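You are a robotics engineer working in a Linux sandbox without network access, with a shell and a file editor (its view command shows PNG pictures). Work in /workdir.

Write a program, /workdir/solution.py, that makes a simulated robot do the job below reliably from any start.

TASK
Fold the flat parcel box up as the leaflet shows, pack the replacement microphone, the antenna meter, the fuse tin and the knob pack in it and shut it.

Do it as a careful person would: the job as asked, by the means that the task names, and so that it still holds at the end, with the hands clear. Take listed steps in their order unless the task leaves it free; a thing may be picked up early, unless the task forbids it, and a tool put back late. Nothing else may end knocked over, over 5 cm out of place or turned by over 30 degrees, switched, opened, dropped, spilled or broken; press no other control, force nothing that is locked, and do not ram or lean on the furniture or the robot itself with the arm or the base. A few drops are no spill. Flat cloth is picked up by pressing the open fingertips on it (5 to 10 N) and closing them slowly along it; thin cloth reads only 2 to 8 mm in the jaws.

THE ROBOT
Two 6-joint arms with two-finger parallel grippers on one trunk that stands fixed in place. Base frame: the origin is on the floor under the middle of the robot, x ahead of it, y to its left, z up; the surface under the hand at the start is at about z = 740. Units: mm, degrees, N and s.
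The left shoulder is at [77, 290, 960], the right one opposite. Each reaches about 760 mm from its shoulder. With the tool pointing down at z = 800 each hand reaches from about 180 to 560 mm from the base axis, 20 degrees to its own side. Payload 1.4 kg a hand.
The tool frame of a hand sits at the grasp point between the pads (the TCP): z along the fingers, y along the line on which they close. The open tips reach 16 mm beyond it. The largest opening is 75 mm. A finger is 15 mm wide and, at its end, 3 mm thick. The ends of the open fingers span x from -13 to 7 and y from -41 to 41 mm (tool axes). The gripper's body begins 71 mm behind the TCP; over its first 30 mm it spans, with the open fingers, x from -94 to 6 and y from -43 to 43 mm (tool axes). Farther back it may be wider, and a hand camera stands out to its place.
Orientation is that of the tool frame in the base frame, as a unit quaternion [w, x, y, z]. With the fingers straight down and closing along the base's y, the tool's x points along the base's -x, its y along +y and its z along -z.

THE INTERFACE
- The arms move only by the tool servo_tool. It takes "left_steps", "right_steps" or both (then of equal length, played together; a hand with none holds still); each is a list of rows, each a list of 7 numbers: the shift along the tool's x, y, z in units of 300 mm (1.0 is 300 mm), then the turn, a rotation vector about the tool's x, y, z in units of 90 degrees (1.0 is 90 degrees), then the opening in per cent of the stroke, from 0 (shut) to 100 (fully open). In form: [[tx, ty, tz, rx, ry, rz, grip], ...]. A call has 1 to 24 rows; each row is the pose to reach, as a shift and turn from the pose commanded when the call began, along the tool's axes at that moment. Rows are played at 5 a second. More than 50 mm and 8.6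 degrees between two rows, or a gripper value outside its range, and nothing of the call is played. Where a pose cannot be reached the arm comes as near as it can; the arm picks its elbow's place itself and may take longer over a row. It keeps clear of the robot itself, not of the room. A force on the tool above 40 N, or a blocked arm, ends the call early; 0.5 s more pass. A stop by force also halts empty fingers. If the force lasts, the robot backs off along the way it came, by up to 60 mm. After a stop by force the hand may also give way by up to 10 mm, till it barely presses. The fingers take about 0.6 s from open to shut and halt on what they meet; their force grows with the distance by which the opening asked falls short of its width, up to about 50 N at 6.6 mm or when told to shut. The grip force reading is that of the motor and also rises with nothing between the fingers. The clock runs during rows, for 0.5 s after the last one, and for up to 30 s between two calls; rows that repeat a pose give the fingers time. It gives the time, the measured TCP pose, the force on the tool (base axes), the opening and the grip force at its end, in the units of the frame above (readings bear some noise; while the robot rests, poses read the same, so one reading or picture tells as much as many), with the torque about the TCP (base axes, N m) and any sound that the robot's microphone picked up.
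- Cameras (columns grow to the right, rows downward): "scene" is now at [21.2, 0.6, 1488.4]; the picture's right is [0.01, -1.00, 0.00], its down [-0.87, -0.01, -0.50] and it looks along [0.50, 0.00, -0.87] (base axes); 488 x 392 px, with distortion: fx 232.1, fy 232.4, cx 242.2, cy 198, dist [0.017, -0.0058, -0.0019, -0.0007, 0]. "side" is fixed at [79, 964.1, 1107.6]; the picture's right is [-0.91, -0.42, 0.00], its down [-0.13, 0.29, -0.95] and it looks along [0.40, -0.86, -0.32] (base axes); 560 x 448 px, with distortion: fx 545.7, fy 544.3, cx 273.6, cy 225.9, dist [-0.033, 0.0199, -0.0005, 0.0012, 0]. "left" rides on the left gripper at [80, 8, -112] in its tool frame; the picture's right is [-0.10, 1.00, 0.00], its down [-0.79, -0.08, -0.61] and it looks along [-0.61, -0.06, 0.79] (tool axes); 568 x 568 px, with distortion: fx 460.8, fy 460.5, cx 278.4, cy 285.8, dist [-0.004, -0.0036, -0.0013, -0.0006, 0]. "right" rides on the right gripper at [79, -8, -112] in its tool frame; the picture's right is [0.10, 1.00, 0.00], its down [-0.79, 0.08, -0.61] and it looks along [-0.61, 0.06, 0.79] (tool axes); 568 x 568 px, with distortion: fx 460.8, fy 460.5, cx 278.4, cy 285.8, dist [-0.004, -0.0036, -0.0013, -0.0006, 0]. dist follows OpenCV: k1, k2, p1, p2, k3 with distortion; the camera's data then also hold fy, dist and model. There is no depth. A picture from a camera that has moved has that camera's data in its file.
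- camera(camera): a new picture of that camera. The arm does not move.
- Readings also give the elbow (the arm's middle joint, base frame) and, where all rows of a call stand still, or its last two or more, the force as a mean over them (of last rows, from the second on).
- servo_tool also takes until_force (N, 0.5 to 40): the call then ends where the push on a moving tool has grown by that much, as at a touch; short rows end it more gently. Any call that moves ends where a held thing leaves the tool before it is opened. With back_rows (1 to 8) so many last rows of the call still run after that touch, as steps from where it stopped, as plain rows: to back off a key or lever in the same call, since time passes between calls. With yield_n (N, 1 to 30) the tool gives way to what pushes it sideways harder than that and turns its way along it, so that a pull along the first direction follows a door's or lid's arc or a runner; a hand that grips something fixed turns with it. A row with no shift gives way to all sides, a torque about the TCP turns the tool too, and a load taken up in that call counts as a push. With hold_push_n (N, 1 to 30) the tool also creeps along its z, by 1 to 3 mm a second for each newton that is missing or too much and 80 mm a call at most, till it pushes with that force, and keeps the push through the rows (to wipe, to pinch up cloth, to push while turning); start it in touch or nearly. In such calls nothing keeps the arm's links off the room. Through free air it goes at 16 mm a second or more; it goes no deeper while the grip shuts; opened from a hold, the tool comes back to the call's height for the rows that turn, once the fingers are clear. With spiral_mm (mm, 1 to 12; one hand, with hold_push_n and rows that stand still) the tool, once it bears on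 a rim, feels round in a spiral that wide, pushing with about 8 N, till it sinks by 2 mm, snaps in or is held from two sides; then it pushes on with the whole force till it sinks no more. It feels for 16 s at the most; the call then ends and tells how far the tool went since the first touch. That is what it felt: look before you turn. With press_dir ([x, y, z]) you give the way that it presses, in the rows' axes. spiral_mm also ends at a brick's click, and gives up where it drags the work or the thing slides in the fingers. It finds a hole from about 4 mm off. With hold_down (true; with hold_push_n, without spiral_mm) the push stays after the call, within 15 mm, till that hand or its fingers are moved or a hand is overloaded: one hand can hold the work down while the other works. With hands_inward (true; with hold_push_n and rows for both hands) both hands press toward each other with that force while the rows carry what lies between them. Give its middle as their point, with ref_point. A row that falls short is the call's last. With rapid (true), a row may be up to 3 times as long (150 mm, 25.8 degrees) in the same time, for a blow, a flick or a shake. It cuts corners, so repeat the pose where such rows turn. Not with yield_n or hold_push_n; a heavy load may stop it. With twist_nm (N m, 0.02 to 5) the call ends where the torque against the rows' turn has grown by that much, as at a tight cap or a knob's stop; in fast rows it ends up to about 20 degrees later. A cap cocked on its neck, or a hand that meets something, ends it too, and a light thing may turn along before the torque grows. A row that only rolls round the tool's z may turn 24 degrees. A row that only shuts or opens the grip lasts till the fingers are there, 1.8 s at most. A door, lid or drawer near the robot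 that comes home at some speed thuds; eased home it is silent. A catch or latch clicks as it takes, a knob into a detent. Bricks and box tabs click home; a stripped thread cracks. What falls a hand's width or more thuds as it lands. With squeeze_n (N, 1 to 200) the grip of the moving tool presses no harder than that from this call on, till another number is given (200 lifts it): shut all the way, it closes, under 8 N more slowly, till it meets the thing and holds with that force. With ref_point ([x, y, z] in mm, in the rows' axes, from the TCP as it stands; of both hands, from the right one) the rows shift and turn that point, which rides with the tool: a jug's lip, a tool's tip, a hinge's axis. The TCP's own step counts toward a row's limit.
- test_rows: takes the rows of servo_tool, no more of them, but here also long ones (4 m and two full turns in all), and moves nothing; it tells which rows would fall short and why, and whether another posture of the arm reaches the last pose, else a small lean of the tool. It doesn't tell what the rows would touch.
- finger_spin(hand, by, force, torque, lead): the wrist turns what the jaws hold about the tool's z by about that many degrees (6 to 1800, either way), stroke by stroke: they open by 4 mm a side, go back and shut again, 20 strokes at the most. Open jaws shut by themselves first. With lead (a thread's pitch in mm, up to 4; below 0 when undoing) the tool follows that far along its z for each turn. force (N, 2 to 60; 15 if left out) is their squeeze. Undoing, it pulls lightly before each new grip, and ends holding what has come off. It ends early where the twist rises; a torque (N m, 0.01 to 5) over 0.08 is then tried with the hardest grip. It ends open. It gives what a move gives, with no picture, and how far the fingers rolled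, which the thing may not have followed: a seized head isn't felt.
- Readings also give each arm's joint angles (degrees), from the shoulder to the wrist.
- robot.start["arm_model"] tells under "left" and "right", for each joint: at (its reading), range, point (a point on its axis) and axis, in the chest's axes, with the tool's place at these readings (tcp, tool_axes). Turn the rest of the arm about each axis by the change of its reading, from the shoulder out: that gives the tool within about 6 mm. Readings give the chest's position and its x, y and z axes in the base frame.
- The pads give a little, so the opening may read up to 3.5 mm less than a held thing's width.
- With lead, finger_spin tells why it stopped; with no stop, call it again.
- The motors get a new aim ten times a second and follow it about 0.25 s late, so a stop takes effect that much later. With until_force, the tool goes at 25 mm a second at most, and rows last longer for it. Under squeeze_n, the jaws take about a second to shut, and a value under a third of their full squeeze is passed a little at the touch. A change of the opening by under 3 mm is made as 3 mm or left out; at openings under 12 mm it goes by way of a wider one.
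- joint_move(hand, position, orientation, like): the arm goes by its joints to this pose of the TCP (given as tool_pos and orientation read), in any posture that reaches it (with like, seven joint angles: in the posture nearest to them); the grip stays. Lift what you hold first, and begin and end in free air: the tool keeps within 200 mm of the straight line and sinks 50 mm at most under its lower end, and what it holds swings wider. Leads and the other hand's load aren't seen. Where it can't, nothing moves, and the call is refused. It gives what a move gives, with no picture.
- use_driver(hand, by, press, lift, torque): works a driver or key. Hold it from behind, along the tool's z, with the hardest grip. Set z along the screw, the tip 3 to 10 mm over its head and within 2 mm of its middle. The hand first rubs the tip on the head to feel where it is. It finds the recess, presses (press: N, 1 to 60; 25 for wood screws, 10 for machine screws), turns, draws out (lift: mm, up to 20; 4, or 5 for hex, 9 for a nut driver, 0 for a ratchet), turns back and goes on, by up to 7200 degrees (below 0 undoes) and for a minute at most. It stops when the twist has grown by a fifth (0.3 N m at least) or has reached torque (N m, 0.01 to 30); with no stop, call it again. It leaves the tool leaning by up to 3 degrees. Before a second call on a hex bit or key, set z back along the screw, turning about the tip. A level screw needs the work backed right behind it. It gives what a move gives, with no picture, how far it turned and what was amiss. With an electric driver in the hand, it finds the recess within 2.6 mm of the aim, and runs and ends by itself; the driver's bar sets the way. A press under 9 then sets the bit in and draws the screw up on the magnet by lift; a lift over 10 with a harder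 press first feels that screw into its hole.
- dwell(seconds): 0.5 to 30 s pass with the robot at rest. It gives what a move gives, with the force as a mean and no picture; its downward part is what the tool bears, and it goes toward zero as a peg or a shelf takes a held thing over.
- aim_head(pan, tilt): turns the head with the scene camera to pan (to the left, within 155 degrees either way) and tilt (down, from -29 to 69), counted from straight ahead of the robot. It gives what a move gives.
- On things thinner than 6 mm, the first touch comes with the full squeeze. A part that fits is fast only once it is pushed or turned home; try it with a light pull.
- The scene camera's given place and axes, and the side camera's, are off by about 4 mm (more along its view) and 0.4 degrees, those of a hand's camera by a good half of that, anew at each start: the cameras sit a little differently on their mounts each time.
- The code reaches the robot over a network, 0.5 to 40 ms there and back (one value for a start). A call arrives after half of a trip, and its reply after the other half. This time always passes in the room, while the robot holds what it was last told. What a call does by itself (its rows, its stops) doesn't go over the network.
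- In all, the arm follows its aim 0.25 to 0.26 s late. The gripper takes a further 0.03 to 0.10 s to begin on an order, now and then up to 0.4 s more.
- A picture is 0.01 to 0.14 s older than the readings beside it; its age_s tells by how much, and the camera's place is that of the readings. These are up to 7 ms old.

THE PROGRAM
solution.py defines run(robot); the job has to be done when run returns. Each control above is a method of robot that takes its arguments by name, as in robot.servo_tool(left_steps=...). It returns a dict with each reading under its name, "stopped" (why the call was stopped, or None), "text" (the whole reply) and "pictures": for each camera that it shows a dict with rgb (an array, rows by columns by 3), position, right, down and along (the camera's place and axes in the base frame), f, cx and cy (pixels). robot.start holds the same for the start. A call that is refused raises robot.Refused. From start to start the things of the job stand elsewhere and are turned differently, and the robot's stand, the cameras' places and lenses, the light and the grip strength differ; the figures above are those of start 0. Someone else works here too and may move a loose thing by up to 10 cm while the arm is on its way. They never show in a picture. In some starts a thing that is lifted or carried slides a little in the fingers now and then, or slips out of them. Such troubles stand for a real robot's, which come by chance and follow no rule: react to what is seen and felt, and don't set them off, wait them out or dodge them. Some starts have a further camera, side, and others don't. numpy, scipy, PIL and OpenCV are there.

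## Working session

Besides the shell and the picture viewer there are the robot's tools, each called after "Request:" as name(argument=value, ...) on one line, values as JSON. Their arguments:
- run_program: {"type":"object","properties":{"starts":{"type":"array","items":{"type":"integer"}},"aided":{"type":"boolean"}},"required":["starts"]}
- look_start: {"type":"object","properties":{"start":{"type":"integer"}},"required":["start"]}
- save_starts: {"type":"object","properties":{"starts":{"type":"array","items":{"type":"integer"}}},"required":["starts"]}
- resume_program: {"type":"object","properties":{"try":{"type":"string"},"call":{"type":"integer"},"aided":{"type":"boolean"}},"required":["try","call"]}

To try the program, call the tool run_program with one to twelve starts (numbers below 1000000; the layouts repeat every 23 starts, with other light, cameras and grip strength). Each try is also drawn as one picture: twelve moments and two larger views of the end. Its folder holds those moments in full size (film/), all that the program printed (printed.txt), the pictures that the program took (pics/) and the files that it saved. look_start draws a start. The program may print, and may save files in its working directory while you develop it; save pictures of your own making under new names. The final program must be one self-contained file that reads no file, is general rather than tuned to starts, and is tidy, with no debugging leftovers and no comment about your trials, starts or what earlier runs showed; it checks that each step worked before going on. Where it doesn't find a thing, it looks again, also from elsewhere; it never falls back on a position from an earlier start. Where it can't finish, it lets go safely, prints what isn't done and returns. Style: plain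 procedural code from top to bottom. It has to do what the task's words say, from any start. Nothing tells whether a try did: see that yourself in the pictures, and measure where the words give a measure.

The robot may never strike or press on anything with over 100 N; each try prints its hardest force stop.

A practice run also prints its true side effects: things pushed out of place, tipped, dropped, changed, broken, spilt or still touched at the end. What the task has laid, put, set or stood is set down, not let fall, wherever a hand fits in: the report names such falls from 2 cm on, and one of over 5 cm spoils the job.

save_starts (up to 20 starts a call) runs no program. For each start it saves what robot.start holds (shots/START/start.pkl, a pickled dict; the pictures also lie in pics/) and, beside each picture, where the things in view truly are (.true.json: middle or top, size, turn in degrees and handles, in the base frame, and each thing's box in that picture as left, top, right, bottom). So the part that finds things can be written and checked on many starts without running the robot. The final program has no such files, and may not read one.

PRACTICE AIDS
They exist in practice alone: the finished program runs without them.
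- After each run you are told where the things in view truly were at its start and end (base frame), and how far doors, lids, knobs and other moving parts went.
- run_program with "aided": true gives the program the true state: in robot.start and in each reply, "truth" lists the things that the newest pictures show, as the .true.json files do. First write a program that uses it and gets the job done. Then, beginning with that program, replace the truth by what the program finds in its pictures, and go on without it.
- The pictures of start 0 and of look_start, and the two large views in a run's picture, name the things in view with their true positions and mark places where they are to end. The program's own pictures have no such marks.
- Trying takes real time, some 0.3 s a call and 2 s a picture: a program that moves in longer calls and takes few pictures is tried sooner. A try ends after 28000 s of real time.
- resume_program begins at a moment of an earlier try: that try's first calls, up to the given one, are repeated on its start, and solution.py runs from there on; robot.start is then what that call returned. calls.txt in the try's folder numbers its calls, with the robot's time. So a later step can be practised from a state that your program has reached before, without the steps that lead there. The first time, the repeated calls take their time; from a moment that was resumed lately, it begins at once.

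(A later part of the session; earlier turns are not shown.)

```bash
cd /workdir && cat src/e_fold.py
```

```text
# ---------------------------------------------------------------- working the card

def fingertip(R, toward, gap):
    """The tool point at the end of that finger which lies toward a direction."""
    return TIP + np.sign(R[:, 1] @ toward) * Y * gap / 2


def tilted(camera, toward=X, degrees=0.):
    """Tool axes with the camera on one side and the hand leaning over toward a level direction."""
    return rot(np.cross(Z, toward), degrees) @ frame(-Z, camera)


def springs_to(angle):
    """The angle at which a crease comes to rest after it was held at this one."""
    return .62 * angle - 6


def about(name, by):
    return {name: (S['fold'][name] - by, S['fold'][name] + by)}


def let_go(hand, gap=36, back=50):
    """Open the fingers and draw them off along their length."""
    if ARM[hand]['force'].any():
        move(hand, (where(hand), None), rows=3)
    move(hand, (None, None), gap=gap, rest=1)
    p, R = true_pose(hand, ARM[hand]['q'])
    stops = [(p + R @ (TIP - d * Z), R) for d in range(5, back + 1, 5)]
    move(hand, (None, None), *[stop for stop in stops if room_at(hand, *stop) > -4][-1:], step=15)
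    settle(hand, within=4)


def grab(hand, pose, gap, ranges, width=2.8, squeeze=22, back=55):
    """Take a wall or a panel by its faces."""
    for _ in range(3):
        p, R = approach(hand, pose, back, gap, ranges)
        move(hand, (p - (back - 12) * R[:, 2], R), (p, R), step=12)
        settle(hand, within=2)
        st(hand, 'around')
        if np.linalg.norm(where(hand) - p) < 9:
            move(hand, (None, None), gap=0, squeeze=squeeze, rest=4)
            st(hand, 'gripped')
            if abs(opening(hand) - width) < 1.6:
                return
        let_go(hand, gap, back)
    raise GiveUp('the card could not be taken')


def touch_down(hand, p, press, point=TIP, along=-Z):
    """Lower a tool point slowly onto a surface at about p and press on it. Gives the place where it rests."""
    move(hand, (p + 5 * Z, None), point=point, step=3)
    move(hand, (p - 3 * Z, None), point=point, step=1.5, force=-press / 3 * Z)
    p = np.r_[p[:2], where(hand, point)[2]]
    move(hand, (p, None), point=point, force=press * along, rows=5)
    return p


def hold_down(hand, pose, press=20):
    """Pin the card to the table with the shut fingers."""
    p, R = pose()
    travel(hand, p + 45 * Z, R, 0)
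    settle(hand, within=3)
    look(hand)
    p, R = pose()
    move(hand, (p + 14 * Z, R), step=15)
    settle(hand, within=2)
    touch_down(hand, p + 3 * Z, press)
    st(hand, 'hold')


def lift_off(hand):
    move(hand, (where(hand), None), rows=3)
    move(hand, (where(hand) + 40 * Z, None), step=15)


PINCHES = [(16, 10, -4), (20, 13, -5.5), (20, 11, -3), (24, 15, -4.5)]      # press, squeeze and the hand's first tilt


def roll_up(foot, rolled, inner, now, hold):
    """Roll the pinching left hand about its pressing fingertip and back. Gives the panel's likely angle."""
    hand, point = 'left', inner(opening('left'))
    most = max(roll for roll in range(45) if roll == 0 or room_at(hand, foot, rolled(roll), point) > 1)
    move(hand, (foot, rolled(most)), point=point, angle=2.5, rest=10, **hold)
    st(hand, 'roll %d' % most, inner(opening(hand)))
    if opening(hand) < 30:
        return now
    move(hand, (foot, rolled(max(0, springs_to(most) - .38 * now))), point=inner(opening(hand)), angle=5, **hold)
    return springs_to(now + most) - 4


def pinch_up(name, spot, out, camera, length, enough, back=0, slant=0.):
    """Raise a flat panel: one fingertip presses beside its crease, the other takes its edge, and the hand rolls."""
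    hand = 'left'
    rolled = lambda roll: rot(np.cross(way(*out), Z), roll) @ tilted(way(*camera), way(*camera), back)
    inner = lambda gap: fingertip(rolled(0), -way(*out), gap)
    above = lambda: (place(*spot) + 32.5 * way(*out), rolled(-2.5))
    for attempt in range(10):
        approach(hand, above, 62, 75, {name: (-4, min(75, S['fold'][name] + 32))})
        now = S['fold'][name]
        if now >= enough:
            return
        press, squeeze, tilt = PINCHES[attempt % len(PINCHES)] if now < 8 else (11, 8, -2.5)
        width = length * np.cos(np.radians(now)) + 1.5 * np.sin(np.radians(now))
        gap = min(75., width + 13)
        foot = place(*spot) - 5 * way(*out) + 3 * Z
        move(hand, (foot + (now + 18) * Z, rolled(tilt)), (foot + 11 * Z, None), point=inner(gap), gap=gap, step=15)
        settle(hand, inner(gap))
        hold = dict(force=-press * (Z + slant * way(*out)))
        foot = touch_down(hand, foot, press, inner(gap), hold['force'] / press) + 2 * way(*out)
        st(hand, 'press', inner(gap))
        rows = []
        for gap in np.linspace(gap, width + 2, max(2, int((gap - width - 2) / 3.2) + 1))[1:]:
            rows += plan(hand, [(foot, None)], point=inner(gap), gap=gap, rows=2, **hold)
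        play({hand: rows}, squeeze_n=200)
        move(hand, (None, None), point=inner(gap), gap=0, squeeze=squeeze, rest=2, **hold)
        st(hand, 'sq', inner(opening(hand)))
        if opening(hand) > width - 12:
            S['fold'][name] = max(now, roll_up(foot, rolled, inner, now, hold))
        if opening(hand) < 30:
            lift_off(hand)
        else:
            move(hand, (foot + 3 * Z, None), point=inner(75), gap=75, rest=2)
            foot = foot - 3 * way(*out)
            move(hand, (foot + 8 * Z, rolled(0)), (foot + 60 * Z, None), point=inner(75))
    raise GiveUp('the %s could not be raised' % name)


# ---------------------------------------------------------------- the side walls and their ears

ENDS = {-1: 'near', 1: 'far'}
SIDE_GRIPS = [(w, v) for w in (-1, 1) for v in (20, 0, 40, -20, -40)]      # the camera's side, the place on the wall
PIN = (0, -125, 0, 36)


def pin_pose(u, v, azimuth, lean, pose=None):
    toward = rot(Z, azimuth) @ -heading(pose)[:, 1]
    return to_room([u, v, 0], pose), tilted(toward, toward, lean)


def grip_room(stops, others, gap=75):
    """The least room that the left arm has at these poses, with the right arm at any of the other joint readings."""
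    room = min(room_at('left', *stop, gap=gap) for stop in stops)
    return room if room < 0 else min(room, *((arm_gap(dict(left=solve('left', p - R @ TIP, R)[0], right=other), dict(
        left=gap, right=0)) - 10) / 2 for p, R in stops for other in others))


def pinch_room(e, grip):
    camera = way(0, grip[0], 0)
    stops = [(place(e * u, grip[1], z), tilted(camera, way(-e, 0, 0), roll))
             for u, z, roll in ((134, 0, -3), (130, 62, -3), (118, 22, 40))]
    return grip_room(stops, [ARM['right']['q']])


def pinch_side(e, angle):
    name, (w, v) = ENDS[e] + ' side', max(SIDE_GRIPS, key=lambda grip: min(pinch_room(e, grip), 10))
    if S['fold'][name] < angle:
        pinch_up(name, (96.5 * e, v, 0), (e, 0, 0), (0, w, 0), 61, angle,
                 slant=np.interp(place(96.5 * e, v, 0)[0], (295, 345), (.33, 0)))


def side_pose(e, grip, angle=90., aside=-1.5, pose=None):
    """The upright tool's pose beside a side wall's edge, with the fingertips up to 25 mm below that edge."""
    a = np.radians(angle)
    return (to_room([e * (96.5 + 61 * np.cos(a) + 1.5 * np.sin(a) + aside), grip[1], max(9, 61 * np.sin(a) - 23.5)], pose),
            tilted(grip[0] * heading(pose)[:, 1]))


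def take_side(e, grip):
    """Straddle a side wall that stands ajar and close the fingers along its arc, till it is upright between them."""
    hand, name = 'left', ENDS[e] + ' side'
    depth = lambda angle: min(25, 61 * np.sin(np.radians(angle)) - 7.5)
    span = lambda angle: (depth(angle) * np.cos(np.radians(angle)) + 3) / np.sin(np.radians(angle))
    around = lambda: side_pose(e, grip, max(27, S['fold'][name]), -span(max(27, S['fold'][name])) / 2)
    p, R = approach(hand, around, 55, 70, about(name, 16))
    now = max(27, S['fold'][name])
    move(hand, (p + 32 * Z, R), gap=min(70, span(now) + 26), step=12)
    settle(hand, within=2)
    move(hand, (p, R), step=8, rest=1)
    st(hand, 'around')
    if np.linalg.norm(where(hand) - p) < 7:
        rows = plan(hand, [(p, R)], gap=span(now), rows=3)
        for angle in np.linspace(now, 75, 7)[1:]:
            rows += plan(hand, [side_pose(e, grip, angle, -span(angle) / 2)], gap=max(12, span(angle)), rows=2)
        play({hand: rows}, squeeze_n=200)
        move(hand, side_pose(e, grip), gap=0, squeeze=25, rows=3, rest=3)
        st(hand, 'gripped')


def slide_blank():
    """Take the blank by a side wall, slide it to where both hands reach all of it, and pin it there."""
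    hand = 'left'
    e = max(ENDS, key=lambda e: min(6, max(pinch_room(e, grip) for grip in SIDE_GRIPS)))
    name, pin = ENDS[e] + ' side', pin_pose(*PIN, S['work'])
    pinning = [solve('right', pin[0] + z * Z - pin[1] @ TIP, pin[1])[0] for z in (0, 45)]
    path = lambda grip: [side_pose(e, grip, pose=S['box'] + (S['work'] - S['box']) * share) for share in np.linspace(0, 1, 7)]
    held = lambda: abs(opening(hand) - 2.8) < 1.6
    for attempt in range(9):
        if not held():
            pinch_side(e, 34 if attempt else 27)
            grip = max(SIDE_GRIPS, key=lambda grip: min(10, grip_room(path(grip)[-1:], pinning, 50), *(
                room_at(hand, *stop) for stop in path(grip) + [side_pose(e, grip, 30, -20)])))
            take_side(e, grip)
        if held():
            S['fold'][name] = 88
            S['box'] = S['box'] + np.r_[(where(hand) - path(grip)[0][0])[:2], 0]
            look(hand, spread=8)
            if (np.abs(S['box'] - S['work']) < [3.5, 7, 2.5]).all():
                break
            stops, slip = path(grip), where(hand) - path(grip)[0][0]
            move(hand, *[(p + slip + 5 * Z, R) for p, R in stops], step=10, angle=2.5)
            settle(hand, within=2)
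            move(hand, (stops[-1][0] + slip + Z, None), rest=1)
            S['box'] = S['work'].copy()
            st(hand, 'carried')
        if not held():
            S['fold'][name] = min(S['fold'][name], 46)
            let_go(hand, 75)
            inspect(hand, {name: (0, 70)})
    if not held() or (np.abs(S['box'] - S['work']) > [8, 15, 5]).any():
        raise GiveUp('the blank could not be brought within reach')
    hold_down('right', lambda: pin_pose(*PIN))
    move(hand, (where(hand) + way(8 * e, 0, 0), None), gap=75, rows=4, rest=1)
    S['fold'][name] = 50
    let_go(hand, 75)


def sweep_side(e, most, v=20):
    """With the blank held down, draw a side wall up and over with the pad of the outer finger."""
    hand, name = 'left', ENDS[e] + ' side'
    axes = lambda: tilted(way(0, -1, 0), way(0, 1, 0), 12)
    pad = fingertip(axes(), way(e, 0, 0), 75)

    def tip(angle, wide=0., back=0.):
        c, s = np.cos(np.radians(angle)), np.sin(np.radians(angle))
        if angle < 90:
            return place(e * (96.5 + 61 * c + 1.5 * s + wide), v, max(6., 61 * s - 18)) - back * axes()[:, 2], axes()
        return place(e * (96.5 + 43 * c + 1.5 * s + wide), v, 43 * s - 1.5 * c + 1.5), axes()

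    def normal(angle):
        slope = np.radians(max(angle, 90))
        return way(-e * np.sin(slope), 0, np.cos(slope))

    approach(hand, lambda: (tip(S['fold'][name], 11)[0] + axes() @ (TIP - pad), axes()), 52, 75, about(name, 14))
    now = S['fold'][name]
    move(hand, tip(now, 11, 30), point=pad, step=12)
    settle(hand, pad, 2)
    move(hand, tip(now, 11), point=pad, step=8, rest=1)
    st(hand, 'behind', pad)
    move(hand, tip(now), point=pad, step=3, force=3.5 * normal(now), rest=1)
    for angle in np.linspace(now, 90, int(abs(90 - now) / 18) + 2)[1:]:
        steer(hand, tip(angle), point=pad, step=5, most=8)
    st(hand, 'upright', pad)
    play({hand: sum((plan(hand, [tip(angle)], pad, force=3.8 * normal(angle)) for angle in np.arange(most, 90, -5)[::-1]), [])})
    for force in np.arange(4.5, 11, 1.2):
        u, _, z = heading().T @ (where(hand, pad) - place(96.5 * e, v, 0))
        if np.degrees(np.arctan2(z + 2, e * u)) > most:
            break
        move(hand, (None, None), point=pad, force=force * normal(most), rest=1)
    call('dwell', seconds=6)
    st(hand, 'waited %.1f' % force, pad)
    move(hand, *[tip(angle) for angle in np.linspace(most, 80, 11)[1:]], tip(80, 8), point=pad)
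    move(hand, (tip(80, 8)[0] + 50 * Z, None), point=pad)
    settle(hand, within=4)
    S['fold'][name] = springs_to(most)
    inspect(hand, {name: (now - 15, 105)})


def fold_sides():
    slide_blank()
    for e in sorted(ENDS, key=lambda e: -S['fold'][ENDS[e] + ' side']):
        for most in (148, 151, 154, 156, None):
            if S['fold'][ENDS[e] + ' side'] > 80:
                break
            if most is None:
                raise GiveUp('a side wall does not stay up')
            pinch_side(e, 25)
            sweep_side(e, most)


def ear_pose(e, w, angle, side=87, up=44, out=38):
    """The tool's pose with an ear between its fingers."""
    s, a = np.radians([side, angle])
    crease = way(e * np.cos(s), 0, np.sin(s))
    along = way(0, w, 0) * np.cos(a) + way(-e * np.sin(s), 0, np.cos(s)) * np.sin(a)
    return place(e * 96.5, w * 75.8, 1.5) + up * crease + out * along, frame(-crease, e * along)


def fold_ear(e, w):
    hand, name = 'left', '%s %s ear' % (ENDS[e], 'front' if w < 0 else 'back')
    pose = lambda: (ear_pose(e, w, S['fold'][name], S['fold'][ENDS[e] + ' side'])[0], ear_pose(e, w, S['fold'][name])[1])
    for most in (152, 156, 158):
        grab(hand, pose, 44, about(name, 25), squeeze=20, back=50)
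        move(hand, *[ear_pose(e, w, angle) for angle in np.linspace(S['fold'][name], most, 22)])
        call('dwell', seconds=4)
        st(hand, 'waited')
        S['fold'][name] = springs_to(most)
        move(hand, *[ear_pose(e, w, angle) for angle in np.linspace(most, S['fold'][name], 9)[1:]])
        let_go(hand, 30)
        inspect(hand, {name: (20, 120)})
        if S['fold'][name] > 76:
            return
    raise GiveUp('the %s does not stay in' % name)


def fold_ears():
    for ears, pin in ([(-1, -1)], (80, -197, 20, 37)), ([(1, -1), (-1, 1), (1, 1)], (-45, -192, -30, 36)):
        park('left')
        lift_off('right')
        hold_down('right', lambda: pin_pose(*pin))
        for e, w in ears:
            fold_ear(e, w)
    lift_off('right')
    park('right')


# ---------------------------------------------------------------- the double front wall

# The outer fingertip's way (v and height) and the hand's lean, as the front wall is raised and the inner one rolled in.
ROLL = [(-142, 33, 54), (-129, 38, 54), (-116, 41, 54), (-104, 43, 54), (-94, 45, 52), (-86, 46, 48), (-81, 47, 44),
        (-81, 47, 36), (-81, 46, 28), (-81, 43, 20), (-81, 38, 10), (-81, 31, 4), (-81, 22, 0), (-81, 13, 0), (-81, 6, 0)]
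FRONT_RANGES = {'front': (0, 95), 'inner': (-55, 95)}


def front_pose(v, z, lean, u=-10, pitch=15):
    return place(u, v, z), rot(way(0, 1, 0), -pitch) @ tilted(way(-1, 0, 0), way(0, -1, 0), lean)


def lift_front():
    """The left hand tips the box by a side wall, so that a right finger gets under the front and bends it up."""
    hand, axes = 'right', lambda: tilted(way(-1, 0, 0), way(0, -1, 0), 50)
    pad = fingertip(axes(), way(0, -1, 0), 46)
    under = lambda v, z: (place(-42, v, z), axes())
    for height in 36, 42, 48:
        grab('left', lambda: side_pose(-1, (1, 25)), 44, {}, squeeze=30)
        approach(hand, lambda: (under(-226, 8)[0] + axes() @ (TIP - pad) + 25 * Z, axes()), 20, 46, {})
        wall = where('left')
        move('left', (wall + height * Z, None), step=8, rest=1)
        st('left', 'tipped')
        move(hand, under(-226, 8), point=pad, step=12)
        settle(hand, pad, 2)
        move(hand, under(-184, 7), point=pad, step=6)
        st(hand, 'under', pad)
        move('left', (wall, None), step=6)
        move('left', (None, None), force=-18 * Z, rows=3)
        st('left', 'down')
        move(hand, under(-181, 42), under(-166, 74), point=pad, step=5, force=way(0, .5, 1.2))
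        st(hand, 'mid', pad)
        move(hand, under(-144, 93), under(-122, 103), point=pad, step=5, force=way(0, 1.4, .6))
        call('dwell', seconds=3)
        st(hand, 'lifted', pad)
        move(hand, under(-144, 93), under(-170, 70), under(-215, 75), point=pad, step=10)
        let_go('left', 40)
        S['fold']['front'] = 35
        inspect(hand, {'front': (-3, 55)})
        if S['fold']['front'] > 25:
            return
    raise GiveUp('the front wall could not be raised')


def crease_top():
    """Clamp the inner wall and the narrow top together, so that rolling the hand breaks the crease below them."""
    hand, pose = 'right', lambda **angles: on_panel('top', [-25, -143.8, 0], [.42, .91, 0], -X, **angles)
    grab(hand, pose, 34, about('front', 25), squeeze=25, back=80)
    start = np.array([S['fold']['front'], S['fold']['top'] + S['fold']['inner']])
    for front, top in np.linspace(start, (4, 113), 8)[1:]:
        steer(hand, pose(front=front, top=top), most=9, step=5, angle=3)
        st(hand, 'crease')
    call('dwell', seconds=4)
    for front, top in (20, 92), (36, 74), (50, 62), (50, 62):
        steer(hand, pose(front=front, top=top), step=6)
    st(hand, 'back')
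    move(hand, pose(front=32, top=62), step=6)
    S['fold'].update(front=28, top=60, inner=0)
    let_go(hand, 34, 80)


def roll_front():
    """The inner finger pushes the wall up and rolls it in; the outer one follows and backs it. Tells if it went well."""
    hand, gap = 'right', 42
    outer, inner = (fingertip(front_pose(0, 0, 0)[1], way(0, w, 0), gap) for w in (-1, 1))
    travel(hand, *front_pose(-205, 40, 54, pitch=20), gap, outer)
    settle(hand, within=3)
    move(hand, front_pose(-185, 13, 54, pitch=20), point=outer, step=10, squeeze=200)
    move(hand, front_pose(-106, 13, 54, pitch=20), point=outer, step=4, force=way(0, 2.3, 0))
    call('dwell', seconds=4)
    st(hand, 'raised', inner)
    move(hand, front_pose(-170, 15, 54, pitch=20), front_pose(-160, 28, 54, pitch=20), point=outer, step=8)
    st(hand, 'ready', outer)
    for v, z, lean in ROLL:
        p, R = front_pose(v, z, lean, pitch=20)
        steer(hand, (p + R @ (inner - outer), R), point=inner, step=4, angle=3, most=10)
        st(hand, 'roll %d %d' % (v, z), outer)
        _, v, z = heading().T @ (where(hand, outer) - place(0, 0, 0))
        if z > 60 or v > -73:
            break
    return z < 30 and v < -73


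def seat_front(clicks):
    """Squeeze the two walls together at their feet. Then, holding them lightly, rub the inner one down till it clicks."""
    hand, height = 'right', 6
    for press in 4, 14, 18, 22:
        move(hand, front_pose(-74, height, 0, pitch=20), gap=0, squeeze=200, rows=4, force=way(0, 1, -3), rest=6)
        st(hand, 'squeezed')
        together, p = 7 < opening(hand) < 11.5, where(hand)
        if opening(hand) <= 7:
            return
        for squeeze in 7, 8, 6:
            if together and S['clicks'] < clicks and S['read'][hand + '_gripper_force'] > 15:
                move(hand, (None, None), gap=0, squeeze=squeeze, rest=3)
        if together and S['clicks'] < clicks:
            move(hand, (p - press / 2 * Z, None), force=-press * Z, rows=4, rest=1)
            st(hand, 'rubbed')
            move(hand, (where(hand), None), rows=3)
        height, gap = (24, 15) if together else (6, 30)
        move(hand, (None, None), gap=gap, rest=2)
        if S['clicks'] >= clicks:
            return
        move(hand, front_pose(gap / 2 - 81, height, 0, pitch=20), force=way(0, 1, 0), rows=3)


def fold_front():
    hand = 'right'
    lift_front()
    mark('lifted')
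    hold_down('left', lambda: (place(0, 58, 0), tilted(way(0, 1, 0), way(0, 1, 0), 40)), 22)
    clicks = S['clicks'] + 2
    for _ in range(5):
        if S['fold']['top'] + S['fold']['inner'] < 30:
            crease_top()
        else:
            if roll_front():
                seat_front(clicks)
            let_go(hand, 42, 80)
            if S['clicks'] >= clicks:
                break
        travel(hand, *front_pose(-175, 105, 25), 42)
        settle(hand, within=4)
        inspect(hand, FRONT_RANGES)
    else:
        raise GiveUp('the tabs of the front wall did not click home')
    S['fold'].update(front=90, top=81, inner=99)
    lift_off('left')
```

```bash
cd /workdir && cat src/dbg.py src/z_run.py; cat t55.py; ls runs | tail -3; ls runs/062*; ls x_*.py; cat x_u.py | head -40
```

```text
# ---- dev helpers
import pickle, os, time, sys
np.set_printoptions(precision=1, suppress=True, linewidth=200)
LOG = []; CALLS = []; TRUTH = {}; SHOWN = {}
START = int(os.getcwd().split('start')[-1].split('_')[0]) if 'start' in os.getcwd() else -1
import builtins, glob, traceback
def print(*a, **k):
    with open('log.txt', 'a') as f: builtins.print(*a, file=f)
_call = call
def call(name, **a):
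    r = _call(name, **a); S['n'] = S.get('n', 0) + 1
    for t in r.get('truth', []): TRUTH[t['name'].replace('flat parcel box', '').strip() or 'box'] = dict(t, at=S['read']['t'])
    if name == 'servo_tool':
        CALLS.append({h: (ARM[h]['told'], ARM[h]['q'], ARM[h]['way'], joints(h), r[h + '_wrist_force'], r[h + '_moment'], ARM[h]['push']) for h in SIDE})
    extra = [(k, v) for k, v in r.items() if not any(w in k for w in ('tool_pos', 'orientation', 'force', 'moment', 'opening', 'joint', 'elbow', 'chest', 'head', 'truth', 'pictures', 'text', 'stopped', 'taken', 'so far')) and k != 't']
    if extra or r['stopped']: print('  NOTE', S['n'], r['stopped'], extra)
    if name == 'camera':
        c = a['camera']
        if c in r['pictures']: LOG.append(dict(n=S['n'], cam=c, pic=r['pictures'][c], q={h: joints(h) for h in SIDE}, op={h: opening(h) for h in SIDE}, arm=pickle.loads(pickle.dumps(ARM)), truth=dict(TRUTH), tag=S.get('tag'), gains=S['gains'], box=pickle.loads(pickle.dumps(S.get('box'))), fold=dict(S.get('fold', {}))))
    return r
def dump():
    pickle.dump(LOG, open('log.pkl', 'wb')); pickle.dump(CALLS, open('calls.pkl', 'wb'))
def mark(name):
    pickle.dump(({k: v for k, v in S.items() if k != 'robot'}, ARM, TRUTH), open('ck_%s.pkl' % name, 'wb')); print('MARK', name, 'call', S['n'], 't', S['read']['t'])
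def restore(robot, path):
    s, a, t = pickle.load(open(path, 'rb')); t = {k: dict(v, at=0) for k, v in t.items()}; S.update(s); ARM.update(a); TRUTH.update(t); S['robot'] = robot
    for h in SIDE: ARM[h].setdefault('adrift', False)
def ang():
    s = ' '.join(''.join(w[0] for w in k.split()).upper() + '=%d' % t['now'] + ('' if t['at'] > S['read']['t'] - .45 else '?') for k, t in sorted(TRUTH.items()) if 'now' in t and abs(t['now'] - SHOWN.get(k, 0)) > 1.2)
    for k, t in TRUTH.items():
        if 'now' in t and abs(t['now'] - SHOWN.get(k, 0)) > 1.2: SHOWN[k] = t['now']
    if 'box' in TRUTH:
        t = TRUTH['box']; s += ' box %s %d %d' % (np.round(t['centre']).astype(int).tolist(), t['yaw'], t['tilt'])
    return s
def st(h, tag='', point=TIP):
    c, B = place(0, 0, 0), heading()
    p, R = true_pose(h, joints(h)); w, Rw = true_pose(h, ARM[h]['q']); r = S['read']
    print(f"[{S['n']}] {tag} {h[0]}", B.T @ (p + R @ point - c), 'e', B.T @ (p + R @ point - w - Rw @ point), 'r', B.T @ turn_of(R @ Rw.T), 'f', B.T @ ARM[h]['force'], 'op', r[h + '_opening'], r[h + '_gripper_force'], ang(), 'ROOM %d' % S['room'] if S.get('room', 99) < 40 else ''); S['room'] = 99
def peek(tag=None):
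    S['tag'] = tag
    call('camera', camera='scene')
    try: call('camera', camera='side')
    except Exception: pass
    S['tag'] = None
def true_box():
    P = {'left side': (-96.5, 0), 'right side': (96.5, 0), 'front wall': (0, -79), 'back wall': (0, 79)}
    n = TRUTH['box']['at']
    A = [(0, 0)] + [P[k] for k in P if k in TRUTH and TRUTH[k]['at'] > n - 2]; B = [TRUTH['box']['centre'][:2]] + [TRUTH[k]['pivot'][:2] for k in P if k in TRUTH and TRUTH[k]['at'] > n - 2]
    A = np.array(A, float); B = np.array(B, float)
    return least_squares(lambda x: np.r_[(A @ rot(Z, x[2])[:2, :2].T + x[:2] - B).ravel(), x[2] - TRUTH['box']['yaw']], np.r_[B[0], TRUTH['box']['yaw']]).x
TNAMES = {'front': 'front wall', 'top': 'wall top', 'inner': 'inner wall', 'back': 'back wall', 'lid': 'lid', 'flap': 'lid flap'}
for _e, _n in (('near', 'left'), ('far', 'right')):
    TNAMES.update({_e + ' side': _n + ' side', _e + ' wing': _n + ' lid wing', _e + ' front ear': _n + ' front ear', _e + ' back ear': _n + ' back ear'})
def true_fold(T=None):
    T = T or TRUTH
    f = {k: T.get(v, {}).get('now', 0.) for k, v in TNAMES.items()}
    n = T['box']['at']; fresh = [k for k in ('back', 'lid', 'flap', 'near wing', 'far wing') if TNAMES[k] in T and T[TNAMES[k]]['at'] > n - 2]
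    stale = [k for k in ('back', 'lid') if k not in fresh]
    if stale and fresh:
        pose = np.r_[T['box']['centre'][:2], T['box']['yaw']]; old = np.array([S.get('fold', f)[k] for k in stale])
        def err(x):
            g = {**f, **dict(zip(stale, x))}; out = []
            for k in fresh:
                o = np.array(PANELS[k][3]); R, t = folded(k, g)
                out.append(to_room(R @ np.r_[(o.min(0) + o.max(0)) / 2, 0] + t, pose) - T[TNAMES[k]]['centre'])
            return np.r_[np.ravel(out), (x - old) / 15]
        f.update(zip(stale, least_squares(err, old).x))
    return f

def short(k): return ''.join(w[0] for w in k.split()).upper() if ' ' in k else k
def seen(camera, fit, ranges):
    if LOG: LOG[-1].update(ranges=dict(ranges), items=dict(S['items']))
    if not fit: return print('   look', S['n'], camera, 'NO FIT', ranges)
    s = '   look %d %s moved %s share %.2f n %d' % (S['n'], camera, fit['pose'] - S['box'], fit['share'], fit['count'])
    if 'box' in TRUTH:
        s += ' err %s' % (fit['pose'] - true_box()); t = true_fold()
    for k in ranges:
        s += ' %s %.0f%s u%.1f s%.1f' % (short(k), fit['fold'][k], '/%.0f' % t[k] if 'box' in TRUTH else '', fit['unsure'][k], fit['shares'][k])
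    print(s)
TITEMS = {'microphone': 'replacement microphone'}
def true_item(name):
    t = TRUTH.get(TITEMS.get(name, name))
    return None if t is None else np.r_[t['centre'][:2], t['yaw'] + 90]
def sighted(name, best, found, score):
    t = true_item(best)
    if LOG: LOG[-1].update(item=name, items=dict(S['items']))
    print('   sight', S['n'], name, '' if best == name else 'IS ' + best, found, 'score %.2f' % score, '' if t is None else 'err %s' % np.r_[(found - t)[:2], (found[2] - t[2] + 90) % 180 - 90])
def run(robot):
    begin(robot); first = 0; S['n'] = 0; note = 'DONE'
    if robot.start['t'] > 1:
        for path in sorted(glob.glob('/workdir/runs/*_start%d/ck_*.pkl' % START))[::-1]:
            s = pickle.load(open(path, 'rb'))[0]
            if abs(s['read']['t'] - robot.start['t']) < .35 and 'next' in s:
                restore(robot, path); first = [f.__name__ for f, _ in STEPS].index(S['next']); print('resumed', path); break
        else: raise Exception('no checkpoint')
    if first and 'AFTER' in globals(): AFTER()
    try:
        for step, title in STEPS[first:]:
            S['next'] = step.__name__
            if S['n']: mark(step.__name__)
            if step.__name__ == globals().get('UNTIL'): note = 'UNTIL'; break
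            step()
            if step is get_ready: print('scene', S['box'], 'table', np.array(S['table']), 'leaflet', S['leaflet'].ravel(), 'work', S['work'])
    except Exception as e:
        note = 'FAILED in %s: %r' % (S['next'], e); print(traceback.format_exc())
        try: peek('fail')
        except Exception: pass
    try:
        if note == 'DONE': withdraw(); peek('end')
    except Exception: print(traceback.format_exc())
    SHOWN.clear(); print(note, ang()); builtins.print(note, 't', S['read']['t'], 'calls', S['n'])
    dump()


# ---------------------------------------------------------------- the job

def get_ready():
    survey()
    foot = np.interp([60, 300], S['leaflet'][:, 1], S['leaflet'][:, 0]).min()
    S.update(work=np.array([np.clip(foot - 180, 384, 396), 175, 0.]), packed=set())


def withdraw():
    """Set down whatever is held, open the fingers and take the hands away."""
    for hand in SIDE:
        try:
            if where(hand)[2] < TABLE + 130 or opening(hand) < 12:
                let_go(hand, min(75, opening(hand) + 25))
            park(hand)
        except (GiveUp, S['robot'].Refused) as reason:
            print('The %s hand could not be taken away: %s.' % (hand, reason))


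STEPS = [(get_ready, 'finding the box'), (clear_table, 'making room'), (fold_sides, 'folding the sides'),
         (fold_ears, 'folding the ears'), (fold_front, 'folding the front wall'), (fold_lid, 'folding the lid'),
         (pack, 'packing'), (shut_lid, 'shutting the box')]


def run(robot):
    begin(robot)
    for index, (step, title) in enumerate(STEPS):
        try:
            step()
        except (GiveUp, robot.Refused) as reason:
            print('Stopped because %s. Not done: %s.' % (reason, ', '.join(title for _, title in STEPS[index:])))
            break
    withdraw()
exec(open('dry.py').read().split("if __name__")[0])
start_dry(14); get_ready(); S['box']=np.array([393,66,5.]); S['fold']={**READY,'back':45,'lid':35}
pts=obstacles()
for e in (-1,1):
  for w in (-1,1):
    for pitch in (0,15,-15):
      p,R=side_pose(e,(w,-25),aside=0); R=rot(way(1,0,0),pitch)@R
      print_=builtins.print
      print_(e,w,pitch,round(room_at('right',p,R)),round(room_at('right',p-55*R[:,2],R)),round(hand_room(p,R,30,pts)),solve('right',p-R@TIP,R)[0].round())
061_start8
061_start9
062_start14
calls.pkl
calls.txt
ck_shut_lid.pkl
film
film.png
log.pkl
log.txt
pics
printed.txt
solution.py
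x_lift.py
x_p.py
x_seat.py
x_t.py
x_u.py
UNTIL='fold_lid'
```

```bash
cd /workdir && cat src/d_survey.py
```

```text
# ---------------------------------------------------------------- keeping clear

def spread_over(outline, step):
    """Points on and within an outline."""
    corners = np.array(outline, np.float32)
    rim = [np.linspace(a, b, int(np.linalg.norm(b - a) / step) + 1, endpoint=False)
           for a, b in zip(corners, np.roll(corners, -1, 0))]
    us, vs = (np.arange(low, high, step, dtype=float) for low, high in zip(corners.min(0), corners.max(0)))
    inside = [(u, v) for u in us for v in vs if cv2.pointPolygonTest(corners, (u, v), True) > step / 2]
    points = np.vstack(rim + [np.reshape(inside, (-1, 2))])
    return np.c_[points, np.zeros(len(points))]


SHEETS = [spread_over(panel[3], 10) for panel in PANELS.values()]


def top_of(name, pose):
    """Points on the top of a thing that lies on the table."""
    length, width, height = ITEMS[name][0]
    us, vs = (np.linspace(-size / 2, size / 2, size // 7 + 2) for size in (length, width))
    return to_room(np.stack(np.meshgrid(us, vs, [height]), -1).reshape(-1, 3), pose)


def in_box(pose):
    """A thing's pose in the box's frame."""
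    return np.r_[(heading().T @ np.r_[pose[:2] - S['box'][:2], 0])[:2], pose[2] - S['box'][2]]


def from_box(u, v, yaw):
    return np.r_[place(u, v, 0)[:2], S['box'][2] + yaw]


def floor_under(pose):
    return 3. * (np.abs(in_box(pose)[:2]) < [96, 79]).all()


def obstacles(without=None):
    """Points on the box, the leaflet and the things to pack."""
    parts = [points @ R.T + shift for R, shift, points in zip(*panel_frames(S['box'], S['fold']), SHEETS)]
    parts += [top_of(name, pose) + floor_under(pose) * Z for name, pose in S['items'].items() if name != without]
    points = np.vstack(parts + [leaflet_points()])
    return points[points[:, 2] > TABLE + 8]


def hand_room(p, R, gap, points):
    """The room between a hand, with its fingertips at p, and some points or the table."""
    x, y, z = ((points - p) @ R + TIP).T
    y = np.abs(y)
    thick, back = np.interp(-z, (-16, 20, 54), (3, 10, 24)), np.interp(-z, (-16, 20, 54), (-6, -36, -62))
    parts = [(z - 16, -72 - z, x - 6.5, .75 * (back - x), gap / 2 - y, y - gap / 2 - thick),
             (z + 75, -190 - z, x - 11, -98 - x, y - 47), (z + 94, -140 - z, x - 104, -x, y - 34)]
    hull = (HULL[HULL[:, 2] < 0] - TIP) @ R.T + p
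    return min(min(np.max(part, axis=0).min() for part in parts), hull[:, 2].min() - TABLE - 4)


def stand_room(hand, q, gap=75):
    """The room between a hand, as it truly is and as it is read, and the slab that the arms stand on."""
    rings = [(-6, 3, 16), (-36, 10, -20), (-64, 18, -40), (-92, 26, -58), (-94, 43 - gap / 2, -100)]
    hull = [(x, s * (gap / 2 + y), z) for back, y, z in rings for x in (back, 7) for s in (-1, 1)]
    hull += [(98, s * 26, z) for s in (-1, 1) for z in (-105, -140)]
    points = np.vstack([hull @ R.T + p for p, R in (true_pose(hand, q), forward(hand, q)[:2])])
    return np.linalg.norm(np.maximum(np.abs(points - [0, 0, 823]) - [160, 425, 37], 0), axis=1).min()


def room_at(hand, p, R, point=TIP, gap=75):
    """Degrees left at the joints, or millimetres to spare between the hand and the robot's stand, at a pose."""
    q, room = solve(hand, p - R @ point, R)
    return room if room < -10 else min(room, stand_room(hand, q, gap) - 14)


def clearance(hand, q, gap, things, other):
    """The room between an arm and the table, the things on it, the robot's stand and the other arm's balls."""
    middles, radii = balls(hand, q + ARM[hand]['offset'], gap)
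    middles = middles + ARM[hand]['shift']
    arms = np.linalg.norm(middles[:, None] - other[0], axis=2) - radii[:, None] - other[1]
    return min((things.query(middles)[0] - radii).min(), (middles[:, 2] - radii).min() - TABLE - 15,
               stand_room(hand, q, gap), arms.min() + 5)


def travel(hand, p, R, gap=None, point=TIP):
    """Swing to a pose in free air, by the shortest of some ways that keeps clear of everything."""
    if ARM[hand]['adrift']:
        anchor(hand)
    start, goal = ARM[hand]['q'], nearest(hand, p, R, point)
    ARM[hand].update(lead=(ARM[hand]['lead'] + FRICTION) / 2, sag=ARM[hand]['sag'] / 2)
    things, wide, known = cKDTree(obstacles()), max(opening(hand), gap or 0), {}
    idle, = set(SIDE) - {hand}
    middles, radii = balls(idle, ARM[idle]['q'] + ARM[idle]['offset'], opening(idle))

    def lifted(q):
        at, axes = true_pose(hand, q)
        ways = [(0, 35), (35, 0), (0, 80), (70, 30), (0, 140), (60, 110), (0, 210)]
        found = [solve(hand, at - back * axes[:, 2] + up * Z, axes)[0] for back, up in ways]
        return [q] + [np.clip(q, LIMITS[:, 0] + 3, LIMITS[:, 1] - 3) for q in found]

    def leg(a, b):
        key = (a.tobytes(), b.tobytes())
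        if key not in known:
            count = int(np.abs((b - a) * [2, 2, 2, 1, 1, .5]).max() / 6) + 2
            known[key] = min(clearance(hand, q, wide, things, (middles + ARM[idle]['shift'], radii))
                             for q in np.linspace(a, b, count))
        return known[key]

    wanted = min(28., leg(start, start) - 1, leg(goal, goal) - 1)
    ways = [[start, a, b, goal] for a in lifted(start) for b in lifted(goal)]
    ways.sort(key=lambda stops: np.abs(np.diff(stops, axis=0)[:, :5]).sum())
    best = (-np.inf, None)
    for stops in ways:
        room = min(leg(stops[0], stops[1]), leg(stops[2], stops[3]), wanted)
        if room > best[0]:
            far = np.abs(stops[1] - stops[2]).max() > 12
            room = min(room, leg(stops[1], stops[2]) - far * (28 - wanted))
            best = max(best, (room, stops), key=lambda pair: pair[0])
        if best[0] >= wanted:
            break
    if best[0] < min(wanted - 3, 10): print('   travel', hand, 'wanted %d got %d' % (wanted, best[0]))
    rows = []
    for a, b in zip(best[1][:-1], best[1][1:]):
        if a is not b:
            rows += sweep_joints(hand, b, None if a is start and b is not goal else gap)
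            rows += rows[-1:] if b is not goal else []
    return play({hand: rows})


def leaning(hand, p, spin=0., pitch=0., roll=0.):
    """Tool axes at p: pointing down, pitched away from the shoulder, rolled and spun about the fingers."""
    azimuth = np.degrees(np.arctan2(p[1] - 300 * SIDE[hand], p[0] - 60))
    return rot(Z, azimuth) @ rot(Y, -pitch) @ rot(X, roll) @ rot(Z, spin) @ DOWN


def rest_pose(hand):
    p = np.array([250., 470 * SIDE[hand], 920])
    return p, leaning(hand, p)


def park(hand):
    if np.linalg.norm(where(hand) - rest_pose(hand)[0]) > 30:
        travel(hand, *rest_pose(hand), 75)


def viewpoint(hand, target, spin, pitch, roll, distance=250):
    """A reachable tool pose, clear of everything, from which the hand's camera sees the target."""
    points = obstacles()
    for more in (0, 10, 20, 30, 40, -10):
        R = leaning(hand, target, spin, pitch + more, roll)
        for back in range(distance, distance + 130, 20):
            p = target - R @ (unit([-.42, 0, .91]) * back + [80, 0, -112] - TIP)
            low = p[2] - 38 * abs(R[2, 1])
            if low > TABLE + 60 and hand_room(p, R, 75, points) > 25 and room_at(hand, p, R) > 6:
                return p, R
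    return None


# ---------------------------------------------------------------- looking round

def find_blank():
    """Find the flat box, the table's edges and the leaflet with the scene camera."""
    for pan in (15, 35, -5):
        call('aim_head', pan=pan, tilt=62)
        picture = photo('scene')
        pose, share = match_box(picture, range(-90, 91, 3))
        if share > .5:
            for reach in (4, 3, 2):
                marks = blank_marks(picture, picture['camera'], pose, reach)
                pose = least_squares(lambda x: misfit(picture, picture['camera'], x, marks), pose,
                                     loss='cauchy', f_scale=.4).x
            S['box'] = S['first seen'] = pose
            S.update(table=find_table(picture), leaflet=find_leaflet(picture), pan=pan)
            if S['leaflet'] is not None:
                return
    raise GiveUp('the flat box and its leaflet were not found')


def find_items(names):
    """Find these things with the scene camera, turning the head if need be."""
    for hand in SIDE:
        park(hand)
    before = {name: S['items'].pop(name) for name in names if name in S['items']}
    for pan in (S['pan'], S['pan'] - 25, S['pan'] - 45):
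        call('aim_head', pan=pan, tilt=62)
        S['items'].update(spot_items(photo('scene'), [name for name in names if name not in S['items']]))
        if set(names) <= set(S['items']):
            break
    same = lambda a, b: a in before and b in S['items'] and np.linalg.norm((S['items'][b] - before[a])[:2]) < 22
    if set(DARK) <= set(names) & set(S['items']) and (same(*DARK) or same(*DARK[::-1])):
        S['items'].update(zip(DARK, [S['items'][name] for name in DARK[::-1]]))
    S['items'].update({name: before[name] for name in names if same(name, name)})
    call('aim_head', pan=S['pan'], tilt=62)
    return set(names) <= set(S['items'])


VIEWS = {       # place looked at (u, v), then spin, pitch and roll of the hand
    'left': [(-40, 130, 0, 0, 0), (30, 140, -80, 0, 0), (-60, -70, -80, -20, 0), (40, -110, 0, 20, -25),
             (-40, -110, 80, 0, 0), (40, 110, 80, 35, 0), (40, 120, 0, 15, 25), (0, -120, 0, 0, 0),
             (0, 200, 40, 10, 0), (-20, -100, -40, 10, 0)],
    'right': [(0, -140, 0, 0, 0), (-40, -120, 75, 20, 0), (0, -90, 0, 45, 20), (30, -120, -75, 20, 0),
              (0, -120, 0, 25, -25), (-30, -110, 40, 45, -15), (-20, -130, -40, 10, 0), (0, -100, -30, 40, 0),
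              (20, -130, 30, 15, 15)],
}


def learn_arms():
    """The readings are some degrees off: find the true joint angles from pictures of the flat blank."""
    views, done = [], []
    for hand in SIDE:
        count = 0
        for u, v, *angles in VIEWS[hand]:
            pose = viewpoint(hand, place(u, v, 0), *angles)
            if pose is None or count == 7:
                continue
            travel(hand, *pose, 75)
            settle(hand, within=3)
            picture = photo(hand)
            marks = fit_view(picture, S['box'])
            if marks:
                views.append((picture, marks))
                count += 1
                error = calibrate(done + [hand], views)
        park(hand)
        print(hand, count, count and round(error, 2), ARM[hand]['offset'], ARM[hand]['shift'])
        if count < 4 or error > 2:
            return False
        done.append(hand)
    return True


def survey():
    play({hand: sweep_joints(hand, nearest(hand, *rest_pose(hand), TIP), 75) for hand in SIDE})
    for _ in range(3):
        find_blank()
        if learn_arms() and np.linalg.norm(match_box(photo('scene'), [S['box'][2]])[0] - S['box']) < 15:
            return
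        for arm in ARM.values():
            arm.update(offset=np.zeros(6), shift=np.zeros(3), mount=np.zeros(6))
    raise GiveUp('the arms could not be calibrated')


def look(camera, ranges=None, spread=5., picture=None):
    """Bring the box's pose and some of its creases' angles up to date. Tells whether the picture showed them."""
    picture, ranges = picture or photo(camera), ranges or {}
    for name, pose in S['items'].items():
        blot(picture, picture['hidden'], corners_of(name, pose, 3))
    for wide in (spread, 2.5 * spread):
        fit = fit_box(picture, S['box'], S['fold'], ranges, wide)
        seen(camera, fit, ranges)
        S['lost'] = not fit or fit['share'] < .55 or fit['count'] < 25
        if not S['lost']:
            sure = [name for name in ranges if fit['unsure'][name] < 3.6 and fit['shares'][name] > .4]
            S['box'] = fit['pose']
            S['fold'].update({name: fit['fold'][name] for name in sure})
            return len(sure) == len(ranges)
    return False


def find_box():
    """With both hands out of the way, see with the scene camera whether the box has been moved."""
    for hand in SIDE:
        park(hand)
    picture, before = photo('scene'), S['box']
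    for _ in range(2):
        S['box'] = match_box(picture, before[2] + np.arange(-39, 40, 3))[0]
    fits = [fit_box(picture, pose, S['fold'], {}, 6) for pose in (before, S['box'])]
    old, new = (fit['count'] if fit else 0 for fit in fits)
    print('   find_box', before, S['box'], old, new)
    S['box'] = fits[1]['pose'] if new > 1.15 * old else before


def inspect(hand, ranges):
    """Measure the box and some of its creases, from elsewhere if need be. Tells whether the hand stayed put."""
    if look(hand, ranges):
        return True
    idle, = set(SIDE) - {hand}
    if S['lost'] and opening(idle) > 12:
        find_box()
    index = NAMES.index(next(iter(ranges), 'base'))
    for spin, roll in (0, 0), (70, 0), (-70, 0), (0, 25), (0, -25):
        R, shift = (part[index] for part in panel_frames(S['box'], S['fold']))
        pose = viewpoint(hand, R @ SHEETS[index].mean(0) + shift, spin, 10, roll, 290)
        if pose and arm_gap({idle: ARM[idle]['q'], hand: nearest(hand, *pose, TIP)}, dict.fromkeys(SIDE, 75)) > 25:
            travel(hand, *pose, 75)
            settle(hand, within=4)
            if look(hand, ranges, 10):
                return False
    park(hand)
    if not look('scene', ranges, 20) and S['lost']:
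        raise GiveUp('the box was lost from sight')
    return False


def approach(hand, pose, back, gap, ranges):
    """Bring a hand to some way behind a pose on the box, and look from there where that pose truly is."""
    sure = False
    for _ in range(4):
        p, R = pose()
        travel(hand, p - back * R[:, 2], R, gap)
        settle(hand, within=3)
        if sure:
            break
        sure = not inspect(hand, ranges)
        if not sure and np.linalg.norm(pose()[0] - p) < 12:
            break
    return pose()
```

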